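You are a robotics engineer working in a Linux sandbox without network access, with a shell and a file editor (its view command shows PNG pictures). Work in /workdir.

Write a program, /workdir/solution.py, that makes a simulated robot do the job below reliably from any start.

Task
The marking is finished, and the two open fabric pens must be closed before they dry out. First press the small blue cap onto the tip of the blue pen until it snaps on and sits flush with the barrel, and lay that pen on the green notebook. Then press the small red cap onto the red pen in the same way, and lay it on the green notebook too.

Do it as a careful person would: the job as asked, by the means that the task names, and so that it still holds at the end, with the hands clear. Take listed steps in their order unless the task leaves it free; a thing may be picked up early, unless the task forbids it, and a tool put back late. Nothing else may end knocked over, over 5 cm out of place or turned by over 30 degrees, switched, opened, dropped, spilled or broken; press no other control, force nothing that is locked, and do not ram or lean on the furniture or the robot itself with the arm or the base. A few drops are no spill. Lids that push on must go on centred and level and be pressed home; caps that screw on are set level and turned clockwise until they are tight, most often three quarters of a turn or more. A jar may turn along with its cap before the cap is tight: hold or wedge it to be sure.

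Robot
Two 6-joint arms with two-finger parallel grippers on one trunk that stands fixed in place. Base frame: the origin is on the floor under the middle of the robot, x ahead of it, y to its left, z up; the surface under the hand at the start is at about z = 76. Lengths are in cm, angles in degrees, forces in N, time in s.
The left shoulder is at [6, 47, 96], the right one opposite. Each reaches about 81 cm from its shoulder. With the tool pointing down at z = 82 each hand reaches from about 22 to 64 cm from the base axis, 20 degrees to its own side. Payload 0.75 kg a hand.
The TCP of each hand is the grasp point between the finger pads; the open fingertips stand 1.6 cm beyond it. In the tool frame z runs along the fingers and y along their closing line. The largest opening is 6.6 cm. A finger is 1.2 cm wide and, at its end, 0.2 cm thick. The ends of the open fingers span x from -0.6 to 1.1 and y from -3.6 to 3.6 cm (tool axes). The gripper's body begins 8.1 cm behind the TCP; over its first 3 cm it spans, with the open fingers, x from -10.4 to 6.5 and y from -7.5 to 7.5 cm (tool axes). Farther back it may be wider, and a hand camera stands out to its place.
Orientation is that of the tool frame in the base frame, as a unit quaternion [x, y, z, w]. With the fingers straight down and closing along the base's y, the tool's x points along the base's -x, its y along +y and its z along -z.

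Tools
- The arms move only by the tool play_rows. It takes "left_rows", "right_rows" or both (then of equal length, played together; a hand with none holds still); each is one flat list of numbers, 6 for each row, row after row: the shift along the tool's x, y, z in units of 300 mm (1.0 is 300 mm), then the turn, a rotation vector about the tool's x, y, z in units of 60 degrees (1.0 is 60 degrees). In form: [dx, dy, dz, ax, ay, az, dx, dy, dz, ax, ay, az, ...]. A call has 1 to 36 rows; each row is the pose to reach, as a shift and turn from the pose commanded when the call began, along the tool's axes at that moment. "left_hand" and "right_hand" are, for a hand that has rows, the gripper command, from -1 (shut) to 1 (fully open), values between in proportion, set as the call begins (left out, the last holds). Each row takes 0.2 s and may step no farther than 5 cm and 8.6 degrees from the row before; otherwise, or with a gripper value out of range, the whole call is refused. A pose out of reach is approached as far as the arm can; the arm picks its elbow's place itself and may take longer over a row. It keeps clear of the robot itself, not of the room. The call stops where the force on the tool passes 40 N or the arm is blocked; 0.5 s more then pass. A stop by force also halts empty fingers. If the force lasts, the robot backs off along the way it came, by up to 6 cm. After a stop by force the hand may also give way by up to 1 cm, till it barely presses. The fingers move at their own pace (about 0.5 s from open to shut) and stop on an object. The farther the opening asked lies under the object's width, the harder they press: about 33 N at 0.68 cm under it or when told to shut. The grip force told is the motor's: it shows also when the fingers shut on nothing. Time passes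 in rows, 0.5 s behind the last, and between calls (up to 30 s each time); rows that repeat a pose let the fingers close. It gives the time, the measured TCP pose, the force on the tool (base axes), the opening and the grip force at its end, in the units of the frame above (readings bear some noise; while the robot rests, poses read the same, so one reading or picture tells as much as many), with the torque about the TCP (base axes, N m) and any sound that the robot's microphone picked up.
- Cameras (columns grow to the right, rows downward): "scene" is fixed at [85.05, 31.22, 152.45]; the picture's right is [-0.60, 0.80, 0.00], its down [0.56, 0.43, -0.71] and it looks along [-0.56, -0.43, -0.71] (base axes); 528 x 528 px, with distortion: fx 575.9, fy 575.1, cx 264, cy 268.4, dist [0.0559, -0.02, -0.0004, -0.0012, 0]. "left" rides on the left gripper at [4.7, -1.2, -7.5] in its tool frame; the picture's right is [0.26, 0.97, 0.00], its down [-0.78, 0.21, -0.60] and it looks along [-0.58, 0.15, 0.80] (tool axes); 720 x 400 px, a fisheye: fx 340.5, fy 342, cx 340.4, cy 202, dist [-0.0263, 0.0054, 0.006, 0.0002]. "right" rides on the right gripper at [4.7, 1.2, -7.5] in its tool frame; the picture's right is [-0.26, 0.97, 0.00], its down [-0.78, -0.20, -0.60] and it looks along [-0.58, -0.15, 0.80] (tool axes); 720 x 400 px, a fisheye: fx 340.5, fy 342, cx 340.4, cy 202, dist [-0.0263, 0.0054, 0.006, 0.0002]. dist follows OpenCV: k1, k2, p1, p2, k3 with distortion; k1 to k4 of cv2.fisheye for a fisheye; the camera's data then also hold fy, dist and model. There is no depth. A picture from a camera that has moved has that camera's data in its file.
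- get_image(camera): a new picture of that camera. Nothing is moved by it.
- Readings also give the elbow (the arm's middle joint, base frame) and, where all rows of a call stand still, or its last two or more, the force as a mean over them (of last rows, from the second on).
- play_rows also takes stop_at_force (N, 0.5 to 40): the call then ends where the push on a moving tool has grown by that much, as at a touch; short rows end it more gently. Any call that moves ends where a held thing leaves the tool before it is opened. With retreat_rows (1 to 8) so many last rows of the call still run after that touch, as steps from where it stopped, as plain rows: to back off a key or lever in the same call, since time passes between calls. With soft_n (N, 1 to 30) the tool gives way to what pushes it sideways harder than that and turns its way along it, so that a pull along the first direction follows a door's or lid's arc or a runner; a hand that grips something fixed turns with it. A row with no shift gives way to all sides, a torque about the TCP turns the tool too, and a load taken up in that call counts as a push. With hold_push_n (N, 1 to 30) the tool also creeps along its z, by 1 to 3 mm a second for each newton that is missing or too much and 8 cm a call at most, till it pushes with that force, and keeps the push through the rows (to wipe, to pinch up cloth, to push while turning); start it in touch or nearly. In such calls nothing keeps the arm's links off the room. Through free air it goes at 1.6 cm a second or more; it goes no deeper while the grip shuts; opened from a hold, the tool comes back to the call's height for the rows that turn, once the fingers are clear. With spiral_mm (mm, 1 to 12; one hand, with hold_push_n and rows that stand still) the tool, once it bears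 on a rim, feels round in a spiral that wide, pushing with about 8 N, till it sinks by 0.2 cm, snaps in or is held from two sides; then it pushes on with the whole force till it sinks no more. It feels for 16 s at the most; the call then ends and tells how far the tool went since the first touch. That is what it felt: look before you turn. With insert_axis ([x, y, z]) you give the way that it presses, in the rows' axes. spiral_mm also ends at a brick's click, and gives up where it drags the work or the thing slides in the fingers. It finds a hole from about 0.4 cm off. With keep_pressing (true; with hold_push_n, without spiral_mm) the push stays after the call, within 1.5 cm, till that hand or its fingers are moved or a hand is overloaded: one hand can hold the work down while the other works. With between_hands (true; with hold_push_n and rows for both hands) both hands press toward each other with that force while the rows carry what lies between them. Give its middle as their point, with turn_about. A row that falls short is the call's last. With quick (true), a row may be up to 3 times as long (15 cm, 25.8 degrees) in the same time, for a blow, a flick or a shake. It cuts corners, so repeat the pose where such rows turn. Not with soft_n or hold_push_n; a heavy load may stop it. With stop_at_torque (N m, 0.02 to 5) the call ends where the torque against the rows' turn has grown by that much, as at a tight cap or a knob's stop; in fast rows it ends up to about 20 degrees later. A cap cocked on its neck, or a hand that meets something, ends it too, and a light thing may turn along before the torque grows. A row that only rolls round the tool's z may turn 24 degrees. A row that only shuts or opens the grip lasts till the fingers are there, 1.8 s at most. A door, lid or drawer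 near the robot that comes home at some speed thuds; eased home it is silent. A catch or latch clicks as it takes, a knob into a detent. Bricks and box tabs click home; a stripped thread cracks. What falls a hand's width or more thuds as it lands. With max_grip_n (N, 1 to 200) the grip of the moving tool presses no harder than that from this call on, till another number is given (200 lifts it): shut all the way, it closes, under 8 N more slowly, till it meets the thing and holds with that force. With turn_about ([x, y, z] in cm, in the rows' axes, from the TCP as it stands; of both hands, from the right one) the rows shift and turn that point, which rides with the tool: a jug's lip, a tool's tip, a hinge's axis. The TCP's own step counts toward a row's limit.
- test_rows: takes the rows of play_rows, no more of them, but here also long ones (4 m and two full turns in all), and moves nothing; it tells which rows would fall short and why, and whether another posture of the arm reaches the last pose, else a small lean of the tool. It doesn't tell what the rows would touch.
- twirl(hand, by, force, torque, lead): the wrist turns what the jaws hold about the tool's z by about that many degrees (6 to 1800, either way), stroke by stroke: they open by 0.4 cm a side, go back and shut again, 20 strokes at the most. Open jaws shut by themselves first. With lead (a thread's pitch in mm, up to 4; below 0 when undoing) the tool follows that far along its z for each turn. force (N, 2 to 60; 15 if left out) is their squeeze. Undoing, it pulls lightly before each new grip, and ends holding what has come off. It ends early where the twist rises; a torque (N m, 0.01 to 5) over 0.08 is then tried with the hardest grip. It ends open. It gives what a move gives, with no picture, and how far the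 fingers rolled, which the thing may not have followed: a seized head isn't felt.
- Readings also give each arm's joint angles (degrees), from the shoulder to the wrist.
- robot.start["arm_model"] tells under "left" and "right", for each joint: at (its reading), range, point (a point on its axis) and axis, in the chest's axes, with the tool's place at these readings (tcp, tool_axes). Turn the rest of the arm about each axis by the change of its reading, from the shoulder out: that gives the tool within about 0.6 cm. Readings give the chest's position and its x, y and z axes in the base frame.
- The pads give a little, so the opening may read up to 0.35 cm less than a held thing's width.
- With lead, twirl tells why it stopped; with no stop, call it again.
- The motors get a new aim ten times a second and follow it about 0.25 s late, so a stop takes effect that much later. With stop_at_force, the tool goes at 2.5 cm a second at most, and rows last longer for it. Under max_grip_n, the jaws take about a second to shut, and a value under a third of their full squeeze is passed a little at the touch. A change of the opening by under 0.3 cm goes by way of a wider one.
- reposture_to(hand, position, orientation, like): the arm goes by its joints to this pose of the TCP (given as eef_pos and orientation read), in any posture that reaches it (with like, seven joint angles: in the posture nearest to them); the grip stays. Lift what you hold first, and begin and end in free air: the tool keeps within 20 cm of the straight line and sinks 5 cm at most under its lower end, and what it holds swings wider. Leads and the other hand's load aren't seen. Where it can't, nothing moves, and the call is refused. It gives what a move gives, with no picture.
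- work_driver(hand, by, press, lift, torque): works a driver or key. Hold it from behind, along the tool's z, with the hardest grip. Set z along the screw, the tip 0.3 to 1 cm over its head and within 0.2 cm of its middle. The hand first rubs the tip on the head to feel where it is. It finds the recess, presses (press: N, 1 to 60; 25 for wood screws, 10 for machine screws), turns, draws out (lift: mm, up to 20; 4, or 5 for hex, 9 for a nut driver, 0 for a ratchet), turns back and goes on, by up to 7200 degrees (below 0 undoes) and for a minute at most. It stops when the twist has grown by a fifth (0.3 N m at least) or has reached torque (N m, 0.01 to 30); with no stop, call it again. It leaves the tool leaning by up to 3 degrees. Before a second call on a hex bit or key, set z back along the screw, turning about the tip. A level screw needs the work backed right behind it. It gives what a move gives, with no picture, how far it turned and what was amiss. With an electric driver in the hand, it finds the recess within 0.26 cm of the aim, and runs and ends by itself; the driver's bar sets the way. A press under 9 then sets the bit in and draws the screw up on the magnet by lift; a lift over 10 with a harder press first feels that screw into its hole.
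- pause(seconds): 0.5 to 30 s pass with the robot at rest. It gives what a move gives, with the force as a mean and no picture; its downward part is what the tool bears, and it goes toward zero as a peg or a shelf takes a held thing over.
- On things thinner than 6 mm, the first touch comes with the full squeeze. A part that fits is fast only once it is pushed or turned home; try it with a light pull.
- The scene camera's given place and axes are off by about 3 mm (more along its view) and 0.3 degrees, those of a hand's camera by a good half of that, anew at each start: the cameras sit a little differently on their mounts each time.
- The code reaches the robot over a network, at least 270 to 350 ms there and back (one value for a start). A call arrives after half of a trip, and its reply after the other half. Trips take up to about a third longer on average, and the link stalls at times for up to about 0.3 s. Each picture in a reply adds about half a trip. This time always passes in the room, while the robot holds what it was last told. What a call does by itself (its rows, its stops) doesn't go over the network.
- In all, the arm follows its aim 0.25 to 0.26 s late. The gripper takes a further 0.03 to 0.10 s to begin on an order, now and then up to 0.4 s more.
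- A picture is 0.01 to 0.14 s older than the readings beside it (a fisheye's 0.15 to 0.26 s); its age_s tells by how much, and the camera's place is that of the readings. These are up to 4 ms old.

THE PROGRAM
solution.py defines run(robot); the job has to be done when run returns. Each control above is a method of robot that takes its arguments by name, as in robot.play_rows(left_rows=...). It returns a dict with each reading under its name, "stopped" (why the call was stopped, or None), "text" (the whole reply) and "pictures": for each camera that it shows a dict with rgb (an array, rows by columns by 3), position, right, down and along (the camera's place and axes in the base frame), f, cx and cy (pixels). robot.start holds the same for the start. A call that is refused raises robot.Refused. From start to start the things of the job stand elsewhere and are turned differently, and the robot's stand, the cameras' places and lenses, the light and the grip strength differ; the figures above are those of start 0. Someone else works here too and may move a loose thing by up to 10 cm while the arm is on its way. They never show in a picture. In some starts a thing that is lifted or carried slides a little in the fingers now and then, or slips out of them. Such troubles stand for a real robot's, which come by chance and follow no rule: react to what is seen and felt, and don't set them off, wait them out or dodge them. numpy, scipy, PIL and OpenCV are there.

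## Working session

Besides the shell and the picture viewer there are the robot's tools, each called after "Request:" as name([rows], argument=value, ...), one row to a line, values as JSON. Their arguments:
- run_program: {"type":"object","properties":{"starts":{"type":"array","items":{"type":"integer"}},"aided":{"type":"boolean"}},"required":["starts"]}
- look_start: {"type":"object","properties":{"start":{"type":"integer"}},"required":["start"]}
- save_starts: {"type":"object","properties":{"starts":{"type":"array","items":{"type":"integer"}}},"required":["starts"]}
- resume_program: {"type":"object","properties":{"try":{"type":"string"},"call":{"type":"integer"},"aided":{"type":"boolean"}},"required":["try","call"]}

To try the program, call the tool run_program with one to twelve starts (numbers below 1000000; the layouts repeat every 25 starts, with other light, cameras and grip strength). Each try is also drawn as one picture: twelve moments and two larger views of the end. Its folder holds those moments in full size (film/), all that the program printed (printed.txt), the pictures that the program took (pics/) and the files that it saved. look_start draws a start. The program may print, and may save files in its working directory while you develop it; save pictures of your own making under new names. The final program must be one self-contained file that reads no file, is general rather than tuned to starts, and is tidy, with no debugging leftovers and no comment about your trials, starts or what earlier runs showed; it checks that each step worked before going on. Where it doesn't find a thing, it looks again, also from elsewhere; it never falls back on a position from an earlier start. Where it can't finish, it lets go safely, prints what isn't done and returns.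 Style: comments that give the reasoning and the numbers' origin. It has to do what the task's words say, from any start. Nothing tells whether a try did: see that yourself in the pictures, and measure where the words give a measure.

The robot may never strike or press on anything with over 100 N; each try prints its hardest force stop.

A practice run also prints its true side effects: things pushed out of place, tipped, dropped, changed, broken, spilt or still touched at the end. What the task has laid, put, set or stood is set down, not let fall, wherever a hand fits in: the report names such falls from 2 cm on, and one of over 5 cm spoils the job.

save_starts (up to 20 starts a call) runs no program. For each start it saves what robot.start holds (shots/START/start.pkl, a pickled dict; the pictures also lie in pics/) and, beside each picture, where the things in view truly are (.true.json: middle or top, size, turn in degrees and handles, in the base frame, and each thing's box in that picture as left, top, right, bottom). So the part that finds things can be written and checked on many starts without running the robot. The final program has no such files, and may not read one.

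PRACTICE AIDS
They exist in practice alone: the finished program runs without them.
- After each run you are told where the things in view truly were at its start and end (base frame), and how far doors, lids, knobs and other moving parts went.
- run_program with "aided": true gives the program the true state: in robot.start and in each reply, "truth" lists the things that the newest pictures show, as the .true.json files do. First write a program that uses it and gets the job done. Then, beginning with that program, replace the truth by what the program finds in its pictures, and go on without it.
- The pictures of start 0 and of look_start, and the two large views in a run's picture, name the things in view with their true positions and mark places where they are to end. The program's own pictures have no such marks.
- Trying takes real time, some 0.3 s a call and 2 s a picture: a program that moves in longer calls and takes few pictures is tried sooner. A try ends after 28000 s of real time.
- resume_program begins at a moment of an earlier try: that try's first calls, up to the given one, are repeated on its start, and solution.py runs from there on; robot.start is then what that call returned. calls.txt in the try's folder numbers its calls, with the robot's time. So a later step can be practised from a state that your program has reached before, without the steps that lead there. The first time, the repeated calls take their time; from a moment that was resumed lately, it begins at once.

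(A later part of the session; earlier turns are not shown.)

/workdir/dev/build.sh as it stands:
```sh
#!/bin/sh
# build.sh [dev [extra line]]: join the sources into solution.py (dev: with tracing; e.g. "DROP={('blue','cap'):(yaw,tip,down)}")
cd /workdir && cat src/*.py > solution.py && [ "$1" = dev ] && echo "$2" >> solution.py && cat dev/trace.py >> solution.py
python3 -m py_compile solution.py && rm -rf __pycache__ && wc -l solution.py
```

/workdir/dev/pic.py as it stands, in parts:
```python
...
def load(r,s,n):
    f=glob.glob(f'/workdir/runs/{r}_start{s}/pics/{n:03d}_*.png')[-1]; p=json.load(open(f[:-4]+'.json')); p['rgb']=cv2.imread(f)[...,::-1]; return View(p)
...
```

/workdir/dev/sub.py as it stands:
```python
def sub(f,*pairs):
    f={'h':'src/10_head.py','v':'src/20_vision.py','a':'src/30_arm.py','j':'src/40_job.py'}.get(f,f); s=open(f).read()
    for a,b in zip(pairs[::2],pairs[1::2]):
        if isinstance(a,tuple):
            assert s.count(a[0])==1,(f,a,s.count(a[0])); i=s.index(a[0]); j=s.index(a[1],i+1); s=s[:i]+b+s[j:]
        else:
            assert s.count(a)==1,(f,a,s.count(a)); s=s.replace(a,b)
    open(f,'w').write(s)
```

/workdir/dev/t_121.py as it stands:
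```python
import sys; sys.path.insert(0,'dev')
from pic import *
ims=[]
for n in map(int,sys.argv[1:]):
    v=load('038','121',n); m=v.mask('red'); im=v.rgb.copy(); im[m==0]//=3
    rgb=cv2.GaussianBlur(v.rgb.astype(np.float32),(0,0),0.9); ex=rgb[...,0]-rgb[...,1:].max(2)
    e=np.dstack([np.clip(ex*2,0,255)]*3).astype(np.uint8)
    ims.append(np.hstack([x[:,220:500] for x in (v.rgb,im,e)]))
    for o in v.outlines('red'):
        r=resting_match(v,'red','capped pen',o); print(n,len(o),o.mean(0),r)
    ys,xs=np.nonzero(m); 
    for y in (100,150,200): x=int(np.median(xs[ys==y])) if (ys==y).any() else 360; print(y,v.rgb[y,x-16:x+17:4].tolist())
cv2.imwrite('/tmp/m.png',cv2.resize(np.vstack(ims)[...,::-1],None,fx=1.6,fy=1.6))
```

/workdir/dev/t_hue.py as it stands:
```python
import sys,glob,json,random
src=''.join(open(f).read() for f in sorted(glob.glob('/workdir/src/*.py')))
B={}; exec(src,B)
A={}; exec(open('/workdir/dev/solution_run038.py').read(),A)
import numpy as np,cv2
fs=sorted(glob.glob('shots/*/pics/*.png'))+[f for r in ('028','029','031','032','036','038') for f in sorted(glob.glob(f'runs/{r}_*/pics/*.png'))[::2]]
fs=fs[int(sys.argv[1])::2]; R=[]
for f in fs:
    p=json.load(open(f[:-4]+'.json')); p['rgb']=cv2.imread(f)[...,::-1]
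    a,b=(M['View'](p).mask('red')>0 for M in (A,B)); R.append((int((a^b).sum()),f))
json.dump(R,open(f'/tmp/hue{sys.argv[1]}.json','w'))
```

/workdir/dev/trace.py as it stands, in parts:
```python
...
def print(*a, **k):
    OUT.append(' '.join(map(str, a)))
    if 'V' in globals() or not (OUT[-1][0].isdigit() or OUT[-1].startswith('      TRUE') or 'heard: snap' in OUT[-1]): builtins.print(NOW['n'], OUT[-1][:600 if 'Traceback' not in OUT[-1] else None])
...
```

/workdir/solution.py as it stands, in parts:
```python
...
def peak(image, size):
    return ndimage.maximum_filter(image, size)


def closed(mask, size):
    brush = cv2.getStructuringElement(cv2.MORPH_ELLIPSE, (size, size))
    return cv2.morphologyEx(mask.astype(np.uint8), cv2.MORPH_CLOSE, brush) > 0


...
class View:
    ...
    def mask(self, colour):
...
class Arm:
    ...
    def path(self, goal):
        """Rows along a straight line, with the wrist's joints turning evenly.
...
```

View /tmp/m.png

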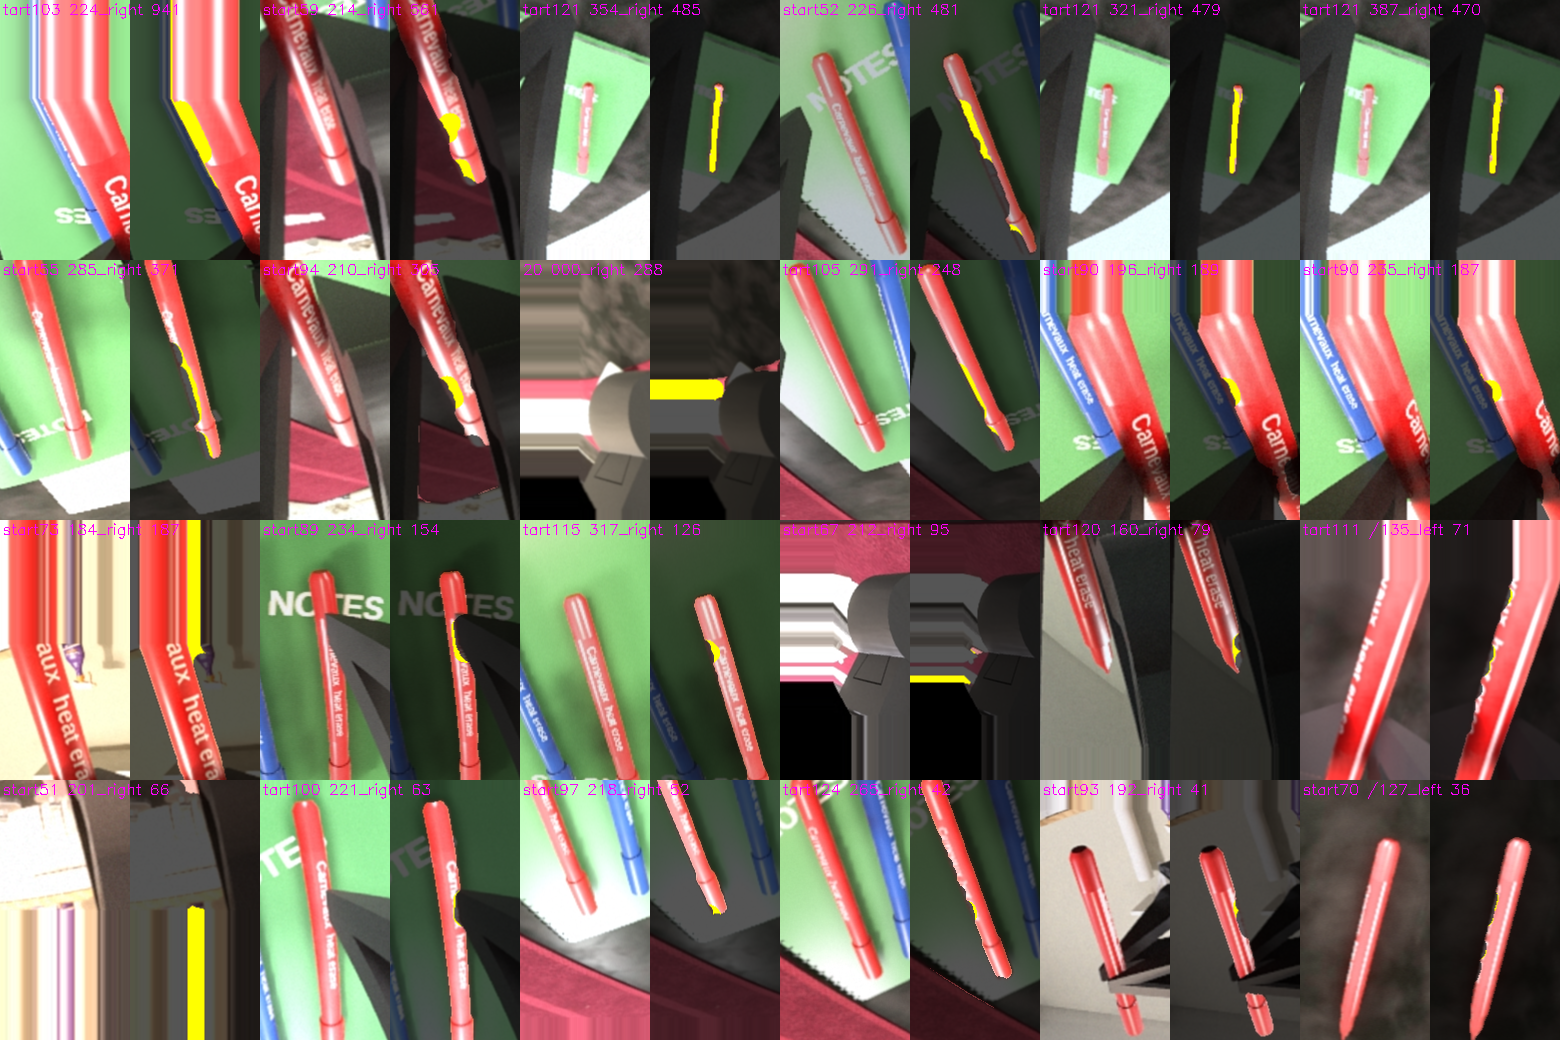

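```bash
cd /workdir && python3 - <<'EOF'
import sys; sys.path.insert(0,'dev')
from sub import sub
sub('v',('''                # Close by, a rod's width tells''','''            self.masks[colour] = mask.astype'''),'''                # Close by, a rod's width tells its depth, so all of it has to count: its pale
                # parts, and glints and lettering up to 21 pixels wide.
                pale = pale_blue if colour == "blue" else pale_red
                mask |= pale(rgb, excess, mask)
                mask |= (rgb.max(axis=2) > DIM) & ndimage.binary_fill_holes(closed(mask, 21))
''',
'''class View:
''','''def pale_blue(rgb, excess, mask):
    """The blue that pales toward a rod's edges, unless a bluish wall lies behind it."""
    pale = (rgb.max(axis=2) > DIM) & (excess > np.maximum(6, peak(excess, 3) / 2))
    near = peak(mask, 15)
    return pale & near & ~peak(ndimage.binary_opening(pale & ~near), 17)


def pale_red(rgb, excess, mask):
    """The pink to which red fades in glare, but 30 redder than its ground.

    It has 160 or more of green, where bright crimson cloth has about 100.
    """
    _, green, blue = np.moveaxis(rgb, 2, 0)
    ground = ndimage.grey_opening(np.maximum(excess, 0), 61)
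    return (excess > ground + 30) & (blue > green) & ~peak(green < 135, 5) & peak(mask, 61)


class View:
''',
'''"blue": (2, 0.2, 4, 40)}
''','''"blue": (2, 0.2, 4, 40)}
DIM = 70   # pixels darker than this are finger or shadow rather than a pale part of a rod
''')
EOF
python3 dev/t_121.py 214 248 | grep -v '^[12][05]0 '
python3 - <<'EOF'
import glob,json,os
os.chdir('/workdir')
exec(open('dev/t_hue.py').read().split('fs=')[0])
fs=sorted(glob.glob('runs/038_*/pics/*.png'))[::7]; d=0
for f in fs:
    p=json.load(open(f[:-4]+'.json')); p['rgb']=cv2.imread(f)[...,::-1]
    for c in ('blue','green'):
        a,b=(M['View'](p).mask(c)>0 for M in (A,B)); d+=(a^b).sum()
print(len(fs),'pictures; blue/green pixels changed:',d)
EOF
dev/build.sh; awk 'length>100' solution.py; python3 -m pyflakes solution.py 2>&1 | head; md5sum solution.py; mkdir -p /tmp/src_039 && cp src/*.py /tmp/src_039/ && cp solution.py dev/solution_run039.py
```

```text
214 452 [366.49 164.6 ] Match(rod=Rod(kind='capped pen', middle=array([ 50.94, -16.94,  76.92]), axis=array([0.93, 0.38, 0.01])), agrees=np.float64(0.9958246346555324), filled=np.float64(0.8530207394048692), cost=np.float64(47.82409200795774))
248 400 [391.76 176.06] Match(rod=Rod(kind='capped pen', middle=array([ 50.92, -16.91,  77.01]), axis=array([0.92, 0.38, 0.01])), agrees=np.float64(0.9978880675818373), filled=np.float64(0.8366071428571429), cost=np.float64(52.53523104896196))
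135 pictures; blue/green pixels changed: 0
1406 solution.py
python3.13: No module named pyflakes
271a8336b209a9a75cf6515a8b019642  solution.py
```

Request:
run_program(starts=[121,127,128,129,131,132,133,134,135,136,137,146])

```text
start 121: the program ran to its end; ended at 312 s after 187 calls; force stops 0; side effects: none; picture: runs/039_start121/film.png
truly, at the start (base frame, cm): blue fabric pen middle [41.3, 8.7, 76.5], turned -3.0 degrees; notebook middle [51.4, -20.8, 76.7], turned 99.0 degrees; red fabric pen middle [33.3, 8.7, 76.5], turned -3.0 degrees; pen cap middle [37.0, -12.0, 77.7], turned -90.0 degrees; pen cap middle [31.0, -12.0, 77.7], turned -90.0 degrees; pattern weight middle [59.0, 18.5, 77.5], turned -90.0 degrees; pattern weight middle [66.5, 18.7, 77.5], turned -70.0 degrees; pattern weight middle [74.0, 18.3, 77.5], turned -50.0 degrees; pocket welt piece middle [67.0, -17.0, 76.1], its own corners [[58.0, -12.0, 76.0], [58.0, -22.0, 76.0], [76.0, -22.0, 76.1], [76.0, -12.0, 76.0]], 100% lying open
truly, at the end (base frame, cm): blue fabric pen middle [50.8, -22.6, 77.9], turned -72.0 degrees; notebook middle [51.4, -20.8, 76.7], turned 99.0 degrees; red fabric pen middle [50.8, -18.3, 77.9], turned -69.0 degrees; pen cap middle [56.2, -20.5, 78.0], turned -71.0 degrees; pen cap middle [56.1, -16.2, 78.0], turned -70.0 degrees; pattern weight middle [59.0, 18.5, 77.5], turned -90.0 degrees; pattern weight middle [66.5, 18.7, 77.5], turned -70.0 degrees; pocket welt piece middle [67.0, -17.0, 76.1], its own corners [[58.0, -12.0, 76.0], [58.0, -22.0, 76.0], [76.0, -22.0, 76.1], [76.0, -12.0, 76.0]], 100% lying open
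Both pens are capped and lie on the notebook.

start 127: the program ran to its end; ended at 320 s after 195 calls; force stops 0; side effects: none; picture: runs/039_start127/film.png
truly, at the start (base frame, cm): blue fabric pen middle [41.3, 13.7, 76.5], turned -3.0 degrees; notebook middle [52.5, -16.3, 76.7], turned 87.0 degrees; red fabric pen middle [33.3, 13.7, 76.5], turned -3.0 degrees; pen cap middle [31.0, -7.0, 77.7], turned -90.0 degrees; pen cap middle [37.0, -7.0, 77.7], turned -90.0 degrees; pocket welt piece middle [67.0, -12.0, 76.1], its own corners [[58.0, -7.0, 76.0], [58.0, -17.0, 76.0], [76.0, -17.0, 76.1], [76.0, -7.0, 76.0]], 100% lying open
truly, at the end (base frame, cm): blue fabric pen middle [51.4, -13.4, 77.9], turned -109.0 degrees; notebook middle [52.5, -16.3, 76.7], turned 87.0 degrees; red fabric pen middle [51.0, -17.5, 77.9], turned -109.0 degrees; pen cap middle [56.5, -19.3, 78.0], turned -109.0 degrees; pen cap middle [57.0, -15.1, 78.0], turned -108.0 degrees; pattern weight middle [59.0, 23.5, 77.5], turned -90.0 degrees; pattern weight middle [66.5, 23.7, 77.5], turned -70.0 degrees
Both pens are capped and lie on the notebook.

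start 128: the program ran to its end; ended at 343 s after 205 calls; force stops 0; side effects: none; picture: runs/039_start128/film.png
truly, at the start (base frame, cm): blue fabric pen middle [41.3, 8.7, 76.5], turned -3.0 degrees; notebook middle [53.4, -20.6, 76.7], turned -74.0 degrees; red fabric pen middle [33.3, 8.7, 76.5], turned -3.0 degrees; pen cap middle [37.0, -12.0, 77.7], turned -90.0 degrees; pen cap middle [31.0, -12.0, 77.7], turned -90.0 degrees; pocket welt piece middle [67.0, -17.0, 76.1], its own corners [[58.0, -12.0, 76.0], [58.0, -22.0, 76.0], [76.0, -22.0, 76.1], [76.0, -12.0, 76.0]], 100% lying open; pattern weight middle [59.0, 18.5, 77.5], turned -90.0 degrees
truly, at the end (base frame, cm): blue fabric pen middle [52.4, -23.0, 77.9], turned -54.0 degrees; notebook middle [53.4, -20.6, 76.7], turned -74.0 degrees; red fabric pen middle [50.7, -18.0, 77.9], turned -56.0 degrees; pen cap middle [57.0, -19.5, 78.0], turned -54.0 degrees; pen cap middle [55.3, -14.5, 78.0], turned -56.0 degrees; pattern weight middle [59.0, 18.5, 77.5], turned -90.0 degrees; pattern weight middle [66.5, 18.7, 77.5], turned -70.0 degrees; pocket welt piece middle [67.0, -17.0, 76.1], its own corners [[58.0, -12.0, 76.0], [58.0, -22.0, 76.0], [76.0, -22.0, 76.1], [76.0, -12.0, 76.0]], 100% lying open
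Both pens are capped and lie on the notebook.

start 129: the program ran to its end; ended at 323 s after 189 calls; force stops 0; side effects: none; picture: runs/039_start129/film.png
truly, at the start (base frame, cm): blue fabric pen middle [41.3, 13.7, 76.5], turned -3.0 degrees; notebook middle [47.4, -10.8, 76.6], turned -180.0 degrees; red fabric pen middle [33.3, 13.7, 76.5], turned -3.0 degrees; pen cap middle [37.0, -7.0, 77.7], turned -90.0 degrees; pen cap middle [31.0, -7.0, 77.7], turned -90.0 degrees; pattern weight middle [59.0, 23.5, 77.5], turned -90.0 degrees; pocket welt piece middle [67.0, -12.0, 76.1], its own corners [[58.0, -7.0, 76.0], [58.0, -17.0, 76.0], [76.0, -17.0, 76.1], [76.0, -7.0, 76.0]], 100% lying open; pattern weight middle [66.5, 23.7, 77.5], turned -70.0 degrees
truly, at the end (base frame, cm): blue fabric pen middle [50.0, -11.3, 77.9], turned 10.0 degrees; notebook middle [47.4, -10.8, 76.6], turned -180.0 degrees; red fabric pen middle [46.1, -11.3, 77.9], turned 9.0 degrees; pen cap middle [45.2, -5.6, 77.9], turned 8.0 degrees; pattern weight middle [59.0, 23.5, 77.5], turned -90.0 degrees; pen cap middle [49.0, -5.7, 77.9], turned 9.0 degrees; pattern weight middle [66.5, 23.7, 77.5], turned -70.0 degrees
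Both pens are capped and lie on the notebook.

start 131: the program ran to its end; ended at 325 s after 191 calls; force stops 0; side effects: none; picture: runs/039_start131/film.png
truly, at the start (base frame, cm): blue fabric pen middle [41.3, 8.7, 76.5], turned -3.0 degrees; notebook middle [53.5, -19.6, 76.7], turned -101.0 degrees; red fabric pen middle [33.3, 8.7, 76.5], turned -3.0 degrees; pen cap middle [37.0, -12.0, 77.7], turned -90.0 degrees; pen cap middle [31.0, -12.0, 77.7], turned -90.0 degrees; pocket welt piece middle [67.0, -17.0, 76.1], its own corners [[58.0, -12.0, 76.0], [58.0, -22.0, 76.0], [76.0, -22.0, 76.1], [76.0, -12.0, 76.0]], 100% lying open; pattern weight middle [59.0, 18.5, 77.5], turned -90.0 degrees; pattern weight middle [66.5, 18.7, 77.5], turned -70.0 degrees
truly, at the end (base frame, cm): blue fabric pen middle [52.9, -17.6, 77.9], turned -122.0 degrees; notebook middle [53.5, -19.6, 76.7], turned -101.0 degrees; red fabric pen middle [52.5, -21.0, 77.9], turned -122.0 degrees; pen cap middle [57.5, -24.0, 78.0], turned -122.0 degrees; pen cap middle [57.8, -20.7, 78.0], turned -122.0 degrees; pattern weight middle [59.0, 18.5, 77.5], turned -90.0 degrees; pattern weight middle [66.5, 18.7, 77.5], turned -70.0 degrees; pocket welt piece middle [67.0, -17.0, 76.1], its own corners [[58.0, -12.0, 76.0], [58.0, -22.0, 76.0], [76.0, -22.0, 76.1], [76.0, -12.0, 76.0]], 100% lying open
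Both pens are capped and lie on the notebook.

start 132: the program ran to its end; ended at 357 s after 204 calls; force stops 0; side effects: none; picture: runs/039_start132/film.png
truly, at the start (base frame, cm): blue fabric pen middle [41.3, 13.7, 76.5], turned -3.0 degrees; notebook middle [49.0, -4.9, 76.6], turned 180.0 degrees; red fabric pen middle [33.3, 13.7, 76.5], turned -3.0 degrees; pen cap middle [37.0, -7.0, 77.7], turned -90.0 degrees; pen cap middle [31.0, -7.0, 77.7], turned -90.0 degrees; pattern weight middle [59.0, 23.5, 77.5], turned -90.0 degrees; pocket welt piece middle [67.0, -12.0, 76.1], its own corners [[58.0, -7.0, 76.0], [58.0, -17.0, 76.0], [76.0, -17.0, 76.1], [76.0, -7.0, 76.0]], 100% lying open; pattern weight middle [66.5, 23.7, 77.5], turned -70.0 degrees
truly, at the end (base frame, cm): blue fabric pen middle [46.5, -5.8, 77.9], turned -149.0 degrees; notebook middle [49.0, -4.9, 76.6], turned 180.0 degrees; red fabric pen middle [51.7, -5.7, 77.9], turned 1.0 degrees; pattern weight middle [59.0, 23.5, 77.5], turned -90.0 degrees; pen cap middle [44.8, -0.3, 77.9], turned 17.0 degrees; pen cap middle [51.6, 0.1, 78.0], turned 1.0 degrees; pattern weight middle [66.5, 23.7, 77.5], turned -70.0 degrees
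Trying again: the blue pen is not before the left hand.
Both pens are capped and lie on the notebook.

start 133: the program ran to its end; ended at 325 s after 197 calls; force stops 0; side effects: none; picture: runs/039_start133/film.png
truly, at the start (base frame, cm): blue fabric pen middle [41.3, 13.7, 76.5], turned -3.0 degrees; notebook middle [50.0, -15.3, 76.7], turned -92.0 degrees; red fabric pen middle [33.3, 13.7, 76.5], turned -3.0 degrees; pen cap middle [31.0, -7.0, 77.7], turned -90.0 degrees; pen cap middle [37.0, -7.0, 77.7], turned -90.0 degrees; pattern weight middle [59.0, 23.5, 77.5], turned -90.0 degrees; pocket welt piece middle [67.0, -12.0, 76.1], its own corners [[58.0, -7.0, 76.0], [58.0, -17.0, 76.0], [76.0, -17.0, 76.1], [76.0, -7.0, 76.0]], 100% lying open; pattern weight middle [66.5, 23.7, 77.5], turned -70.0 degrees
truly, at the end (base frame, cm): blue fabric pen middle [52.1, -18.1, 77.9], turned -76.0 degrees; notebook middle [50.3, -15.6, 76.7], turned -92.0 degrees; red fabric pen middle [52.2, -14.4, 77.9], turned -76.0 degrees; pen cap middle [57.7, -16.7, 78.0], turned -77.0 degrees; pen cap middle [57.8, -12.9, 78.0], turned -76.0 degrees; pattern weight middle [66.5, 23.7, 77.5], turned -70.0 degrees
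Both pens are capped and lie on the notebook.

start 134: the program ran to its end; ended at 339 s after 197 calls; force stops 0; side effects: none; picture: runs/039_start134/film.png
truly, at the start (base frame, cm): blue fabric pen middle [41.3, 13.7, 76.5], turned -3.0 degrees; notebook middle [48.0, -17.6, 76.7], turned -95.0 degrees; red fabric pen middle [33.3, 13.7, 76.5], turned -3.0 degrees; pen cap middle [37.0, -7.0, 77.7], turned -90.0 degrees; pen cap middle [31.0, -7.0, 77.7], turned -90.0 degrees; pattern weight middle [59.0, 23.5, 77.5], turned -90.0 degrees; pattern weight middle [66.5, 23.7, 77.5], turned -70.0 degrees; pocket welt piece middle [67.0, -12.0, 76.1], its own corners [[58.0, -7.0, 76.0], [58.0, -17.0, 76.0], [76.0, -17.0, 76.1], [76.0, -7.0, 76.0]], 100% lying open; pattern weight middle [74.0, 23.3, 77.5], turned -50.0 degrees
truly, at the end (base frame, cm): blue fabric pen middle [47.2, -14.9, 77.9], turned -121.0 degrees; notebook middle [48.0, -17.6, 76.7], turned -94.0 degrees; red fabric pen middle [46.7, -19.3, 77.9], turned -115.0 degrees; pen cap middle [52.0, -21.5, 78.0], turned -116.0 degrees; pen cap middle [52.6, -17.1, 78.0], turned -115.0 degrees; pattern weight middle [66.5, 23.7, 77.5], turned -70.0 degrees
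Both pens are capped and lie on the notebook.

start 135: the program ran to its end; ended at 303 s after 183 calls; force stops 0; side effects: none; picture: runs/039_start135/film.png
truly, at the start (base frame, cm): blue fabric pen middle [46.3, 8.7, 76.5], turned -3.0 degrees; notebook middle [55.6, -20.6, 76.7], turned 98.0 degrees; red fabric pen middle [38.3, 8.7, 76.5], turned -3.0 degrees; pen cap middle [36.0, -12.0, 77.7], turned -90.0 degrees; pen cap middle [42.0, -12.0, 77.7], turned -90.0 degrees; pattern weight middle [64.0, 18.5, 77.5], turned -90.0 degrees
truly, at the end (base frame, cm): blue fabric pen middle [55.5, -22.3, 77.9], turned -71.0 degrees; notebook middle [55.6, -20.6, 76.7], turned 98.0 degrees; red fabric pen middle [54.9, -18.8, 77.9], turned -69.0 degrees; pen cap middle [60.9, -20.4, 78.0], turned -73.0 degrees; pen cap middle [60.3, -16.7, 78.0], turned -70.0 degrees; pattern weight middle [64.0, 18.5, 77.5], turned -90.0 degrees
Both pens are capped and lie on the notebook.

start 136: the program ran to its end; ended at 327 s after 194 calls; force stops 0; side effects: none; picture: runs/039_start136/film.png
truly, at the start (base frame, cm): blue fabric pen middle [46.3, 18.7, 76.5], turned -3.0 degrees; notebook middle [43.8, -18.8, 76.6], turned 21.0 degrees; red fabric pen middle [38.3, 18.7, 76.5], turned -3.0 degrees; pen cap middle [36.0, -2.0, 77.7], turned -90.0 degrees; pen cap middle [42.0, -2.0, 77.7], turned -90.0 degrees; pattern weight middle [64.0, 28.5, 77.5], turned -90.0 degrees; pocket welt piece middle [72.0, -7.0, 76.1], its own corners [[63.0, -2.0, 76.0], [63.0, -12.0, 76.0], [81.0, -12.0, 76.1], [81.0, -2.0, 76.0]], 100% lying open; pattern weight middle [71.5, 28.7, 77.5], turned -70.0 degrees
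truly, at the end (base frame, cm): blue fabric pen middle [46.2, -18.3, 77.9], turned 40.0 degrees; notebook middle [43.8, -18.8, 76.6], turned 21.0 degrees; red fabric pen middle [42.7, -19.5, 77.9], turned 40.0 degrees; pen cap middle [38.9, -15.1, 77.9], turned 40.0 degrees; pen cap middle [42.4, -13.9, 77.9], turned 40.0 degrees; pattern weight middle [64.0, 28.5, 77.5], turned -90.0 degrees
Both pens are capped and lie on the notebook.

start 137: the program ran to its end; ended at 358 s after 204 calls; force stops 0; side effects: none; picture: runs/039_start137/film.png
truly, at the start (base frame, cm): blue fabric pen middle [41.3, 8.7, 76.5], turned -3.0 degrees; notebook middle [50.1, -18.0, 76.6], turned 0.0 degrees; red fabric pen middle [33.3, 8.7, 76.5], turned -3.0 degrees; pen cap middle [37.0, -12.0, 77.7], turned -90.0 degrees; pen cap middle [31.0, -12.0, 77.7], turned -90.0 degrees; pattern weight middle [59.0, 18.5, 77.5], turned -90.0 degrees; pocket welt piece middle [67.0, -17.0, 76.1], its own corners [[58.0, -12.0, 76.0], [58.0, -22.0, 76.0], [76.0, -22.0, 76.1], [76.0, -12.0, 76.0]], 100% lying open; pattern weight middle [66.5, 18.7, 77.5], turned -70.0 degrees
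truly, at the end (base frame, cm): blue fabric pen middle [52.9, -18.2, 77.9], turned 16.0 degrees; notebook middle [50.1, -18.0, 76.6], turned 0.0 degrees; red fabric pen middle [49.3, -17.8, 77.9], turned 16.0 degrees; pen cap middle [47.7, -12.3, 77.9], turned 16.0 degrees; pen cap middle [51.3, -12.7, 77.9], turned 16.0 degrees; pattern weight middle [59.0, 18.5, 77.5], turned -90.0 degrees; pattern weight middle [66.5, 18.7, 77.5], turned -70.0 degrees; pocket welt piece middle [67.0, -17.0, 76.1], its own corners [[58.0, -12.0, 76.0], [58.0, -22.0, 76.0], [76.0, -22.0, 76.1], [76.0, -12.0, 76.0]], 100% lying open
Both pens are capped and lie on the notebook.

start 146: the program ran to its end; ended at 319 s after 196 calls; force stops 0; side effects: none; picture: runs/039_start146/film.png
truly, at the start (base frame, cm): blue fabric pen middle [41.3, 8.7, 76.5], turned -3.0 degrees; notebook middle [51.4, -20.8, 76.7], turned 99.0 degrees; red fabric pen middle [33.3, 8.7, 76.5], turned -3.0 degrees; pen cap middle [37.0, -12.0, 77.7], turned -90.0 degrees; pen cap middle [31.0, -12.0, 77.7], turned -90.0 degrees; pattern weight middle [59.0, 18.5, 77.5], turned -90.0 degrees; pocket welt piece middle [67.0, -17.0, 76.1], its own corners [[58.0, -12.0, 76.0], [58.0, -22.0, 76.0], [76.0, -22.0, 76.1], [76.0, -12.0, 76.0]], 100% lying open; pattern weight middle [66.5, 18.7, 77.5], turned -70.0 degrees
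truly, at the end (base frame, cm): blue fabric pen middle [51.3, -21.6, 77.9], turned -69.0 degrees; notebook middle [51.4, -20.8, 76.7], turned 99.0 degrees; red fabric pen middle [50.7, -17.8, 77.9], turned -69.0 degrees; pen cap middle [56.7, -19.5, 78.0], turned -70.0 degrees; pen cap middle [56.1, -15.7, 78.0], turned -70.0 degrees; pattern weight middle [59.0, 18.5, 77.5], turned -90.0 degrees; pattern weight middle [66.5, 18.7, 77.5], turned -70.0 degrees; pocket welt piece middle [67.0, -17.0, 76.1], its own corners [[58.0, -12.0, 76.0], [58.0, -22.0, 76.0], [76.0, -22.0, 76.1], [76.0, -12.0, 76.0]], 100% lying open
Trying again: the red pen is not before the left hand.
Trying again: the red pen is not where it was seen.
Both pens are capped and lie on the notebook.
```

```bash
cd /workdir && python3 - <<'EOF'
import numpy as np,glob,cv2
E={121:((50.8,-22.6),(56.2,-20.5),(50.8,-18.3),(56.1,-16.2)),127:((51.4,-13.4),(57.0,-15.1),(51.0,-17.5),(56.5,-19.3)),128:((52.4,-23.0),(57.0,-19.5),(50.7,-18.0),(55.3,-14.5)),129:((50,-11.3),(49,-5.7),(46.1,-11.3),(45.2,-5.6)),131:((52.9,-17.6),(57.8,-20.7),(52.5,-21),(57.5,-24)),132:((46.5,-5.8),(44.8,-.3),(51.7,-5.7),(51.6,.1)),133:((52.1,-18.1),(57.7,-16.7),(52.2,-14.4),(57.8,-12.9)),134:((47.2,-14.9),(52.6,-17.1),(46.7,-19.3),(52,-21.5)),135:((55.5,-22.3),(60.9,-20.4),(54.9,-18.8),(60.3,-16.7)),136:((46.2,-18.3),(42.4,-13.9),(42.7,-19.5),(38.9,-15.1)),137:((52.9,-18.2),(51.3,-12.7),(49.3,-17.8),(47.7,-12.3)),146:((51.3,-21.6),(56.7,-19.5),(50.7,-17.8),(56.1,-15.7))}
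ims=[]
for s,e in E.items():
    e=np.array(e); print(s,np.linalg.norm(e[0]-e[1]).round(2),np.linalg.norm(e[2]-e[3]).round(2))
    f=[f for f in sorted(glob.glob(f'runs/039_start{s}/pics/*.png')) if 'scene' not in f][-1]
    im=cv2.imread(f)[:,170:560].copy(); cv2.putText(im,str(s),(5,25),0,.9,(255,0,255),2); ims.append(im)
cv2.imwrite('/tmp/m.png',np.vstack([np.hstack(ims[i:i+4]) for i in range(0,12,4)]))
EOF
for s in 132 146; do ls runs/039_start$s/pics | grep png | tr '\n' ' '; echo; done
```

```text
121 5.79 5.7
127 5.85 5.79
128 5.78 5.78
129 5.69 5.77
131 5.8 5.83
132 5.76 5.8
133 5.77 5.8
134 5.83 5.74
135 5.72 5.79
136 5.81 5.81
137 5.73 5.73
146 5.79 5.79
000_left.png 000_right.png 000_scene.png 001_scene.png 003_left.png 006_left.png 009_left.png 012_left.png 014_left.png 030_left.png 032_left.png 035_right.png 037_right.png 044_right.png 048_left.png 051_left.png 052_right.png 056_left.png 057_right.png 060_left.png 061_right.png 064_left.png 065_right.png 068_left.png 069_right.png 091_left.png 092_left.png 095_left.png 099_right.png 101_right.png 103_right.png 106_right.png 113_right.png 117_right.png 118_scene.png 121_scene.png 131_right.png 135_left.png 137_left.png 148_left.png 149_left.png 152_right.png 154_right.png 161_right.png 165_left.png 167_left.png 168_right.png 170_left.png 171_right.png 175_left.png 176_right.png 196_left.png 197_left.png 199_left.png 203_right.png 205_right.png 207_right.png 209_right.png 218_right.png 222_right.png 223_scene.png 226_scene.png 236_right.png 238_right.png 
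000_left.png 000_right.png 000_scene.png 001_scene.png 003_left.png 006_left.png 018_left.png 019_left.png 022_right.png 025_right.png 033_right.png 037_left.png 040_left.png 041_right.png 045_left.png 046_right.png 050_left.png 051_right.png 073_left.png 074_left.png 077_left.png 081_right.png 083_right.png 086_right.png 088_right.png 097_right.png 099_right.png 100_scene.png 103_scene.png 114_right.png 118_left.png 120_left.png 124_left.png 125_scene.png 128_left.png 130_left.png 142_left.png 143_left.png 147_right.png 149_right.png 156_right.png 158_left.png 161_left.png 162_right.png 165_left.png 166_right.png 169_left.png 170_right.png 189_left.png 190_left.png 192_left.png 195_right.png 198_right.png 200_right.png 202_right.png 210_right.png 212_right.png 213_scene.png 216_scene.png 225_right.png 227_right.png 
```

View /tmp/m.png

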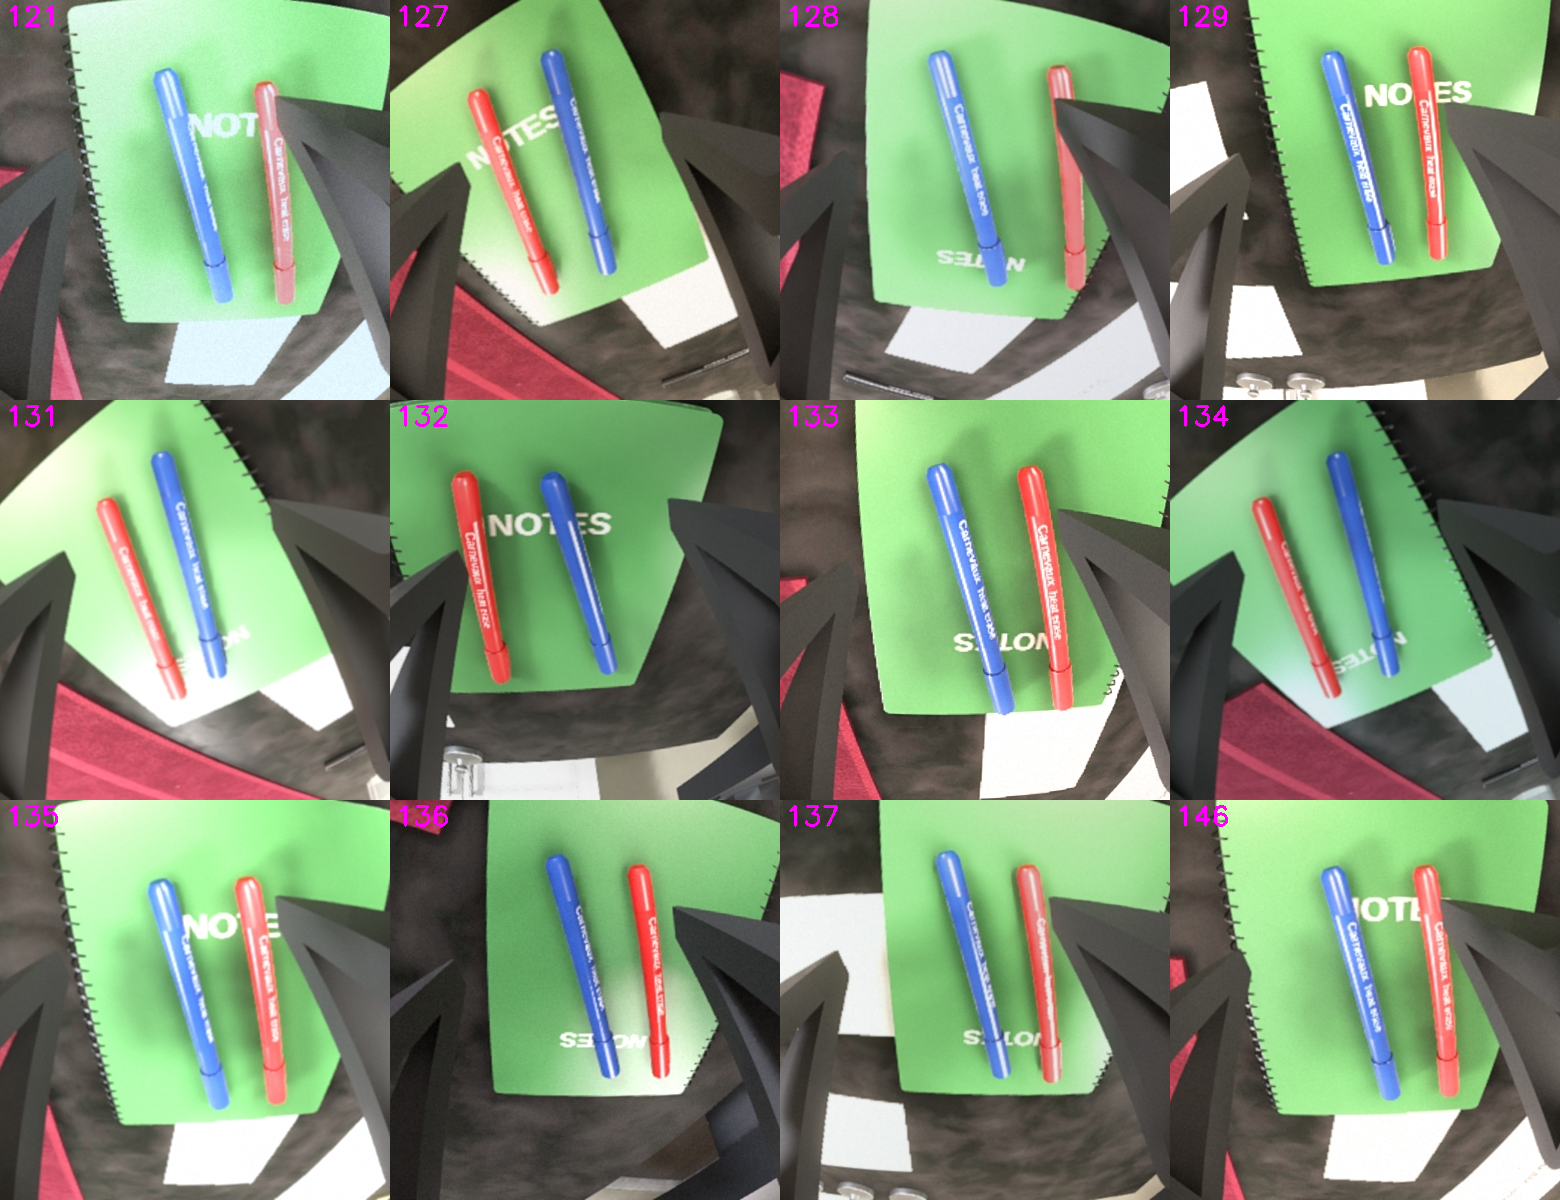

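```bash
cd /workdir && python3 - <<'EOF'
import numpy as np,cv2
rows=[]
for s,ns in ((132,['003_left','006_left','009_left','012_left']),(146,['118_left','120_left','124_left','128_left'])):
    r=[]
    for n in ns:
        im=cv2.resize(cv2.imread(f'runs/039_start{s}/pics/{n}.png'),(480,267)); cv2.putText(im,f'{s} {n}',(5,20),0,.6,(255,0,255),2); r.append(im)
    rows.append(np.hstack(r))
sc=[cv2.resize(cv2.imread(f'runs/039_start146/pics/{n}_scene.png'),(480,480)) for n in ('001','103','125','216')]
cv2.imwrite('/tmp/m2.png',np.vstack(rows+[np.hstack(sc)]))
EOF
```

```text
(no output)
```

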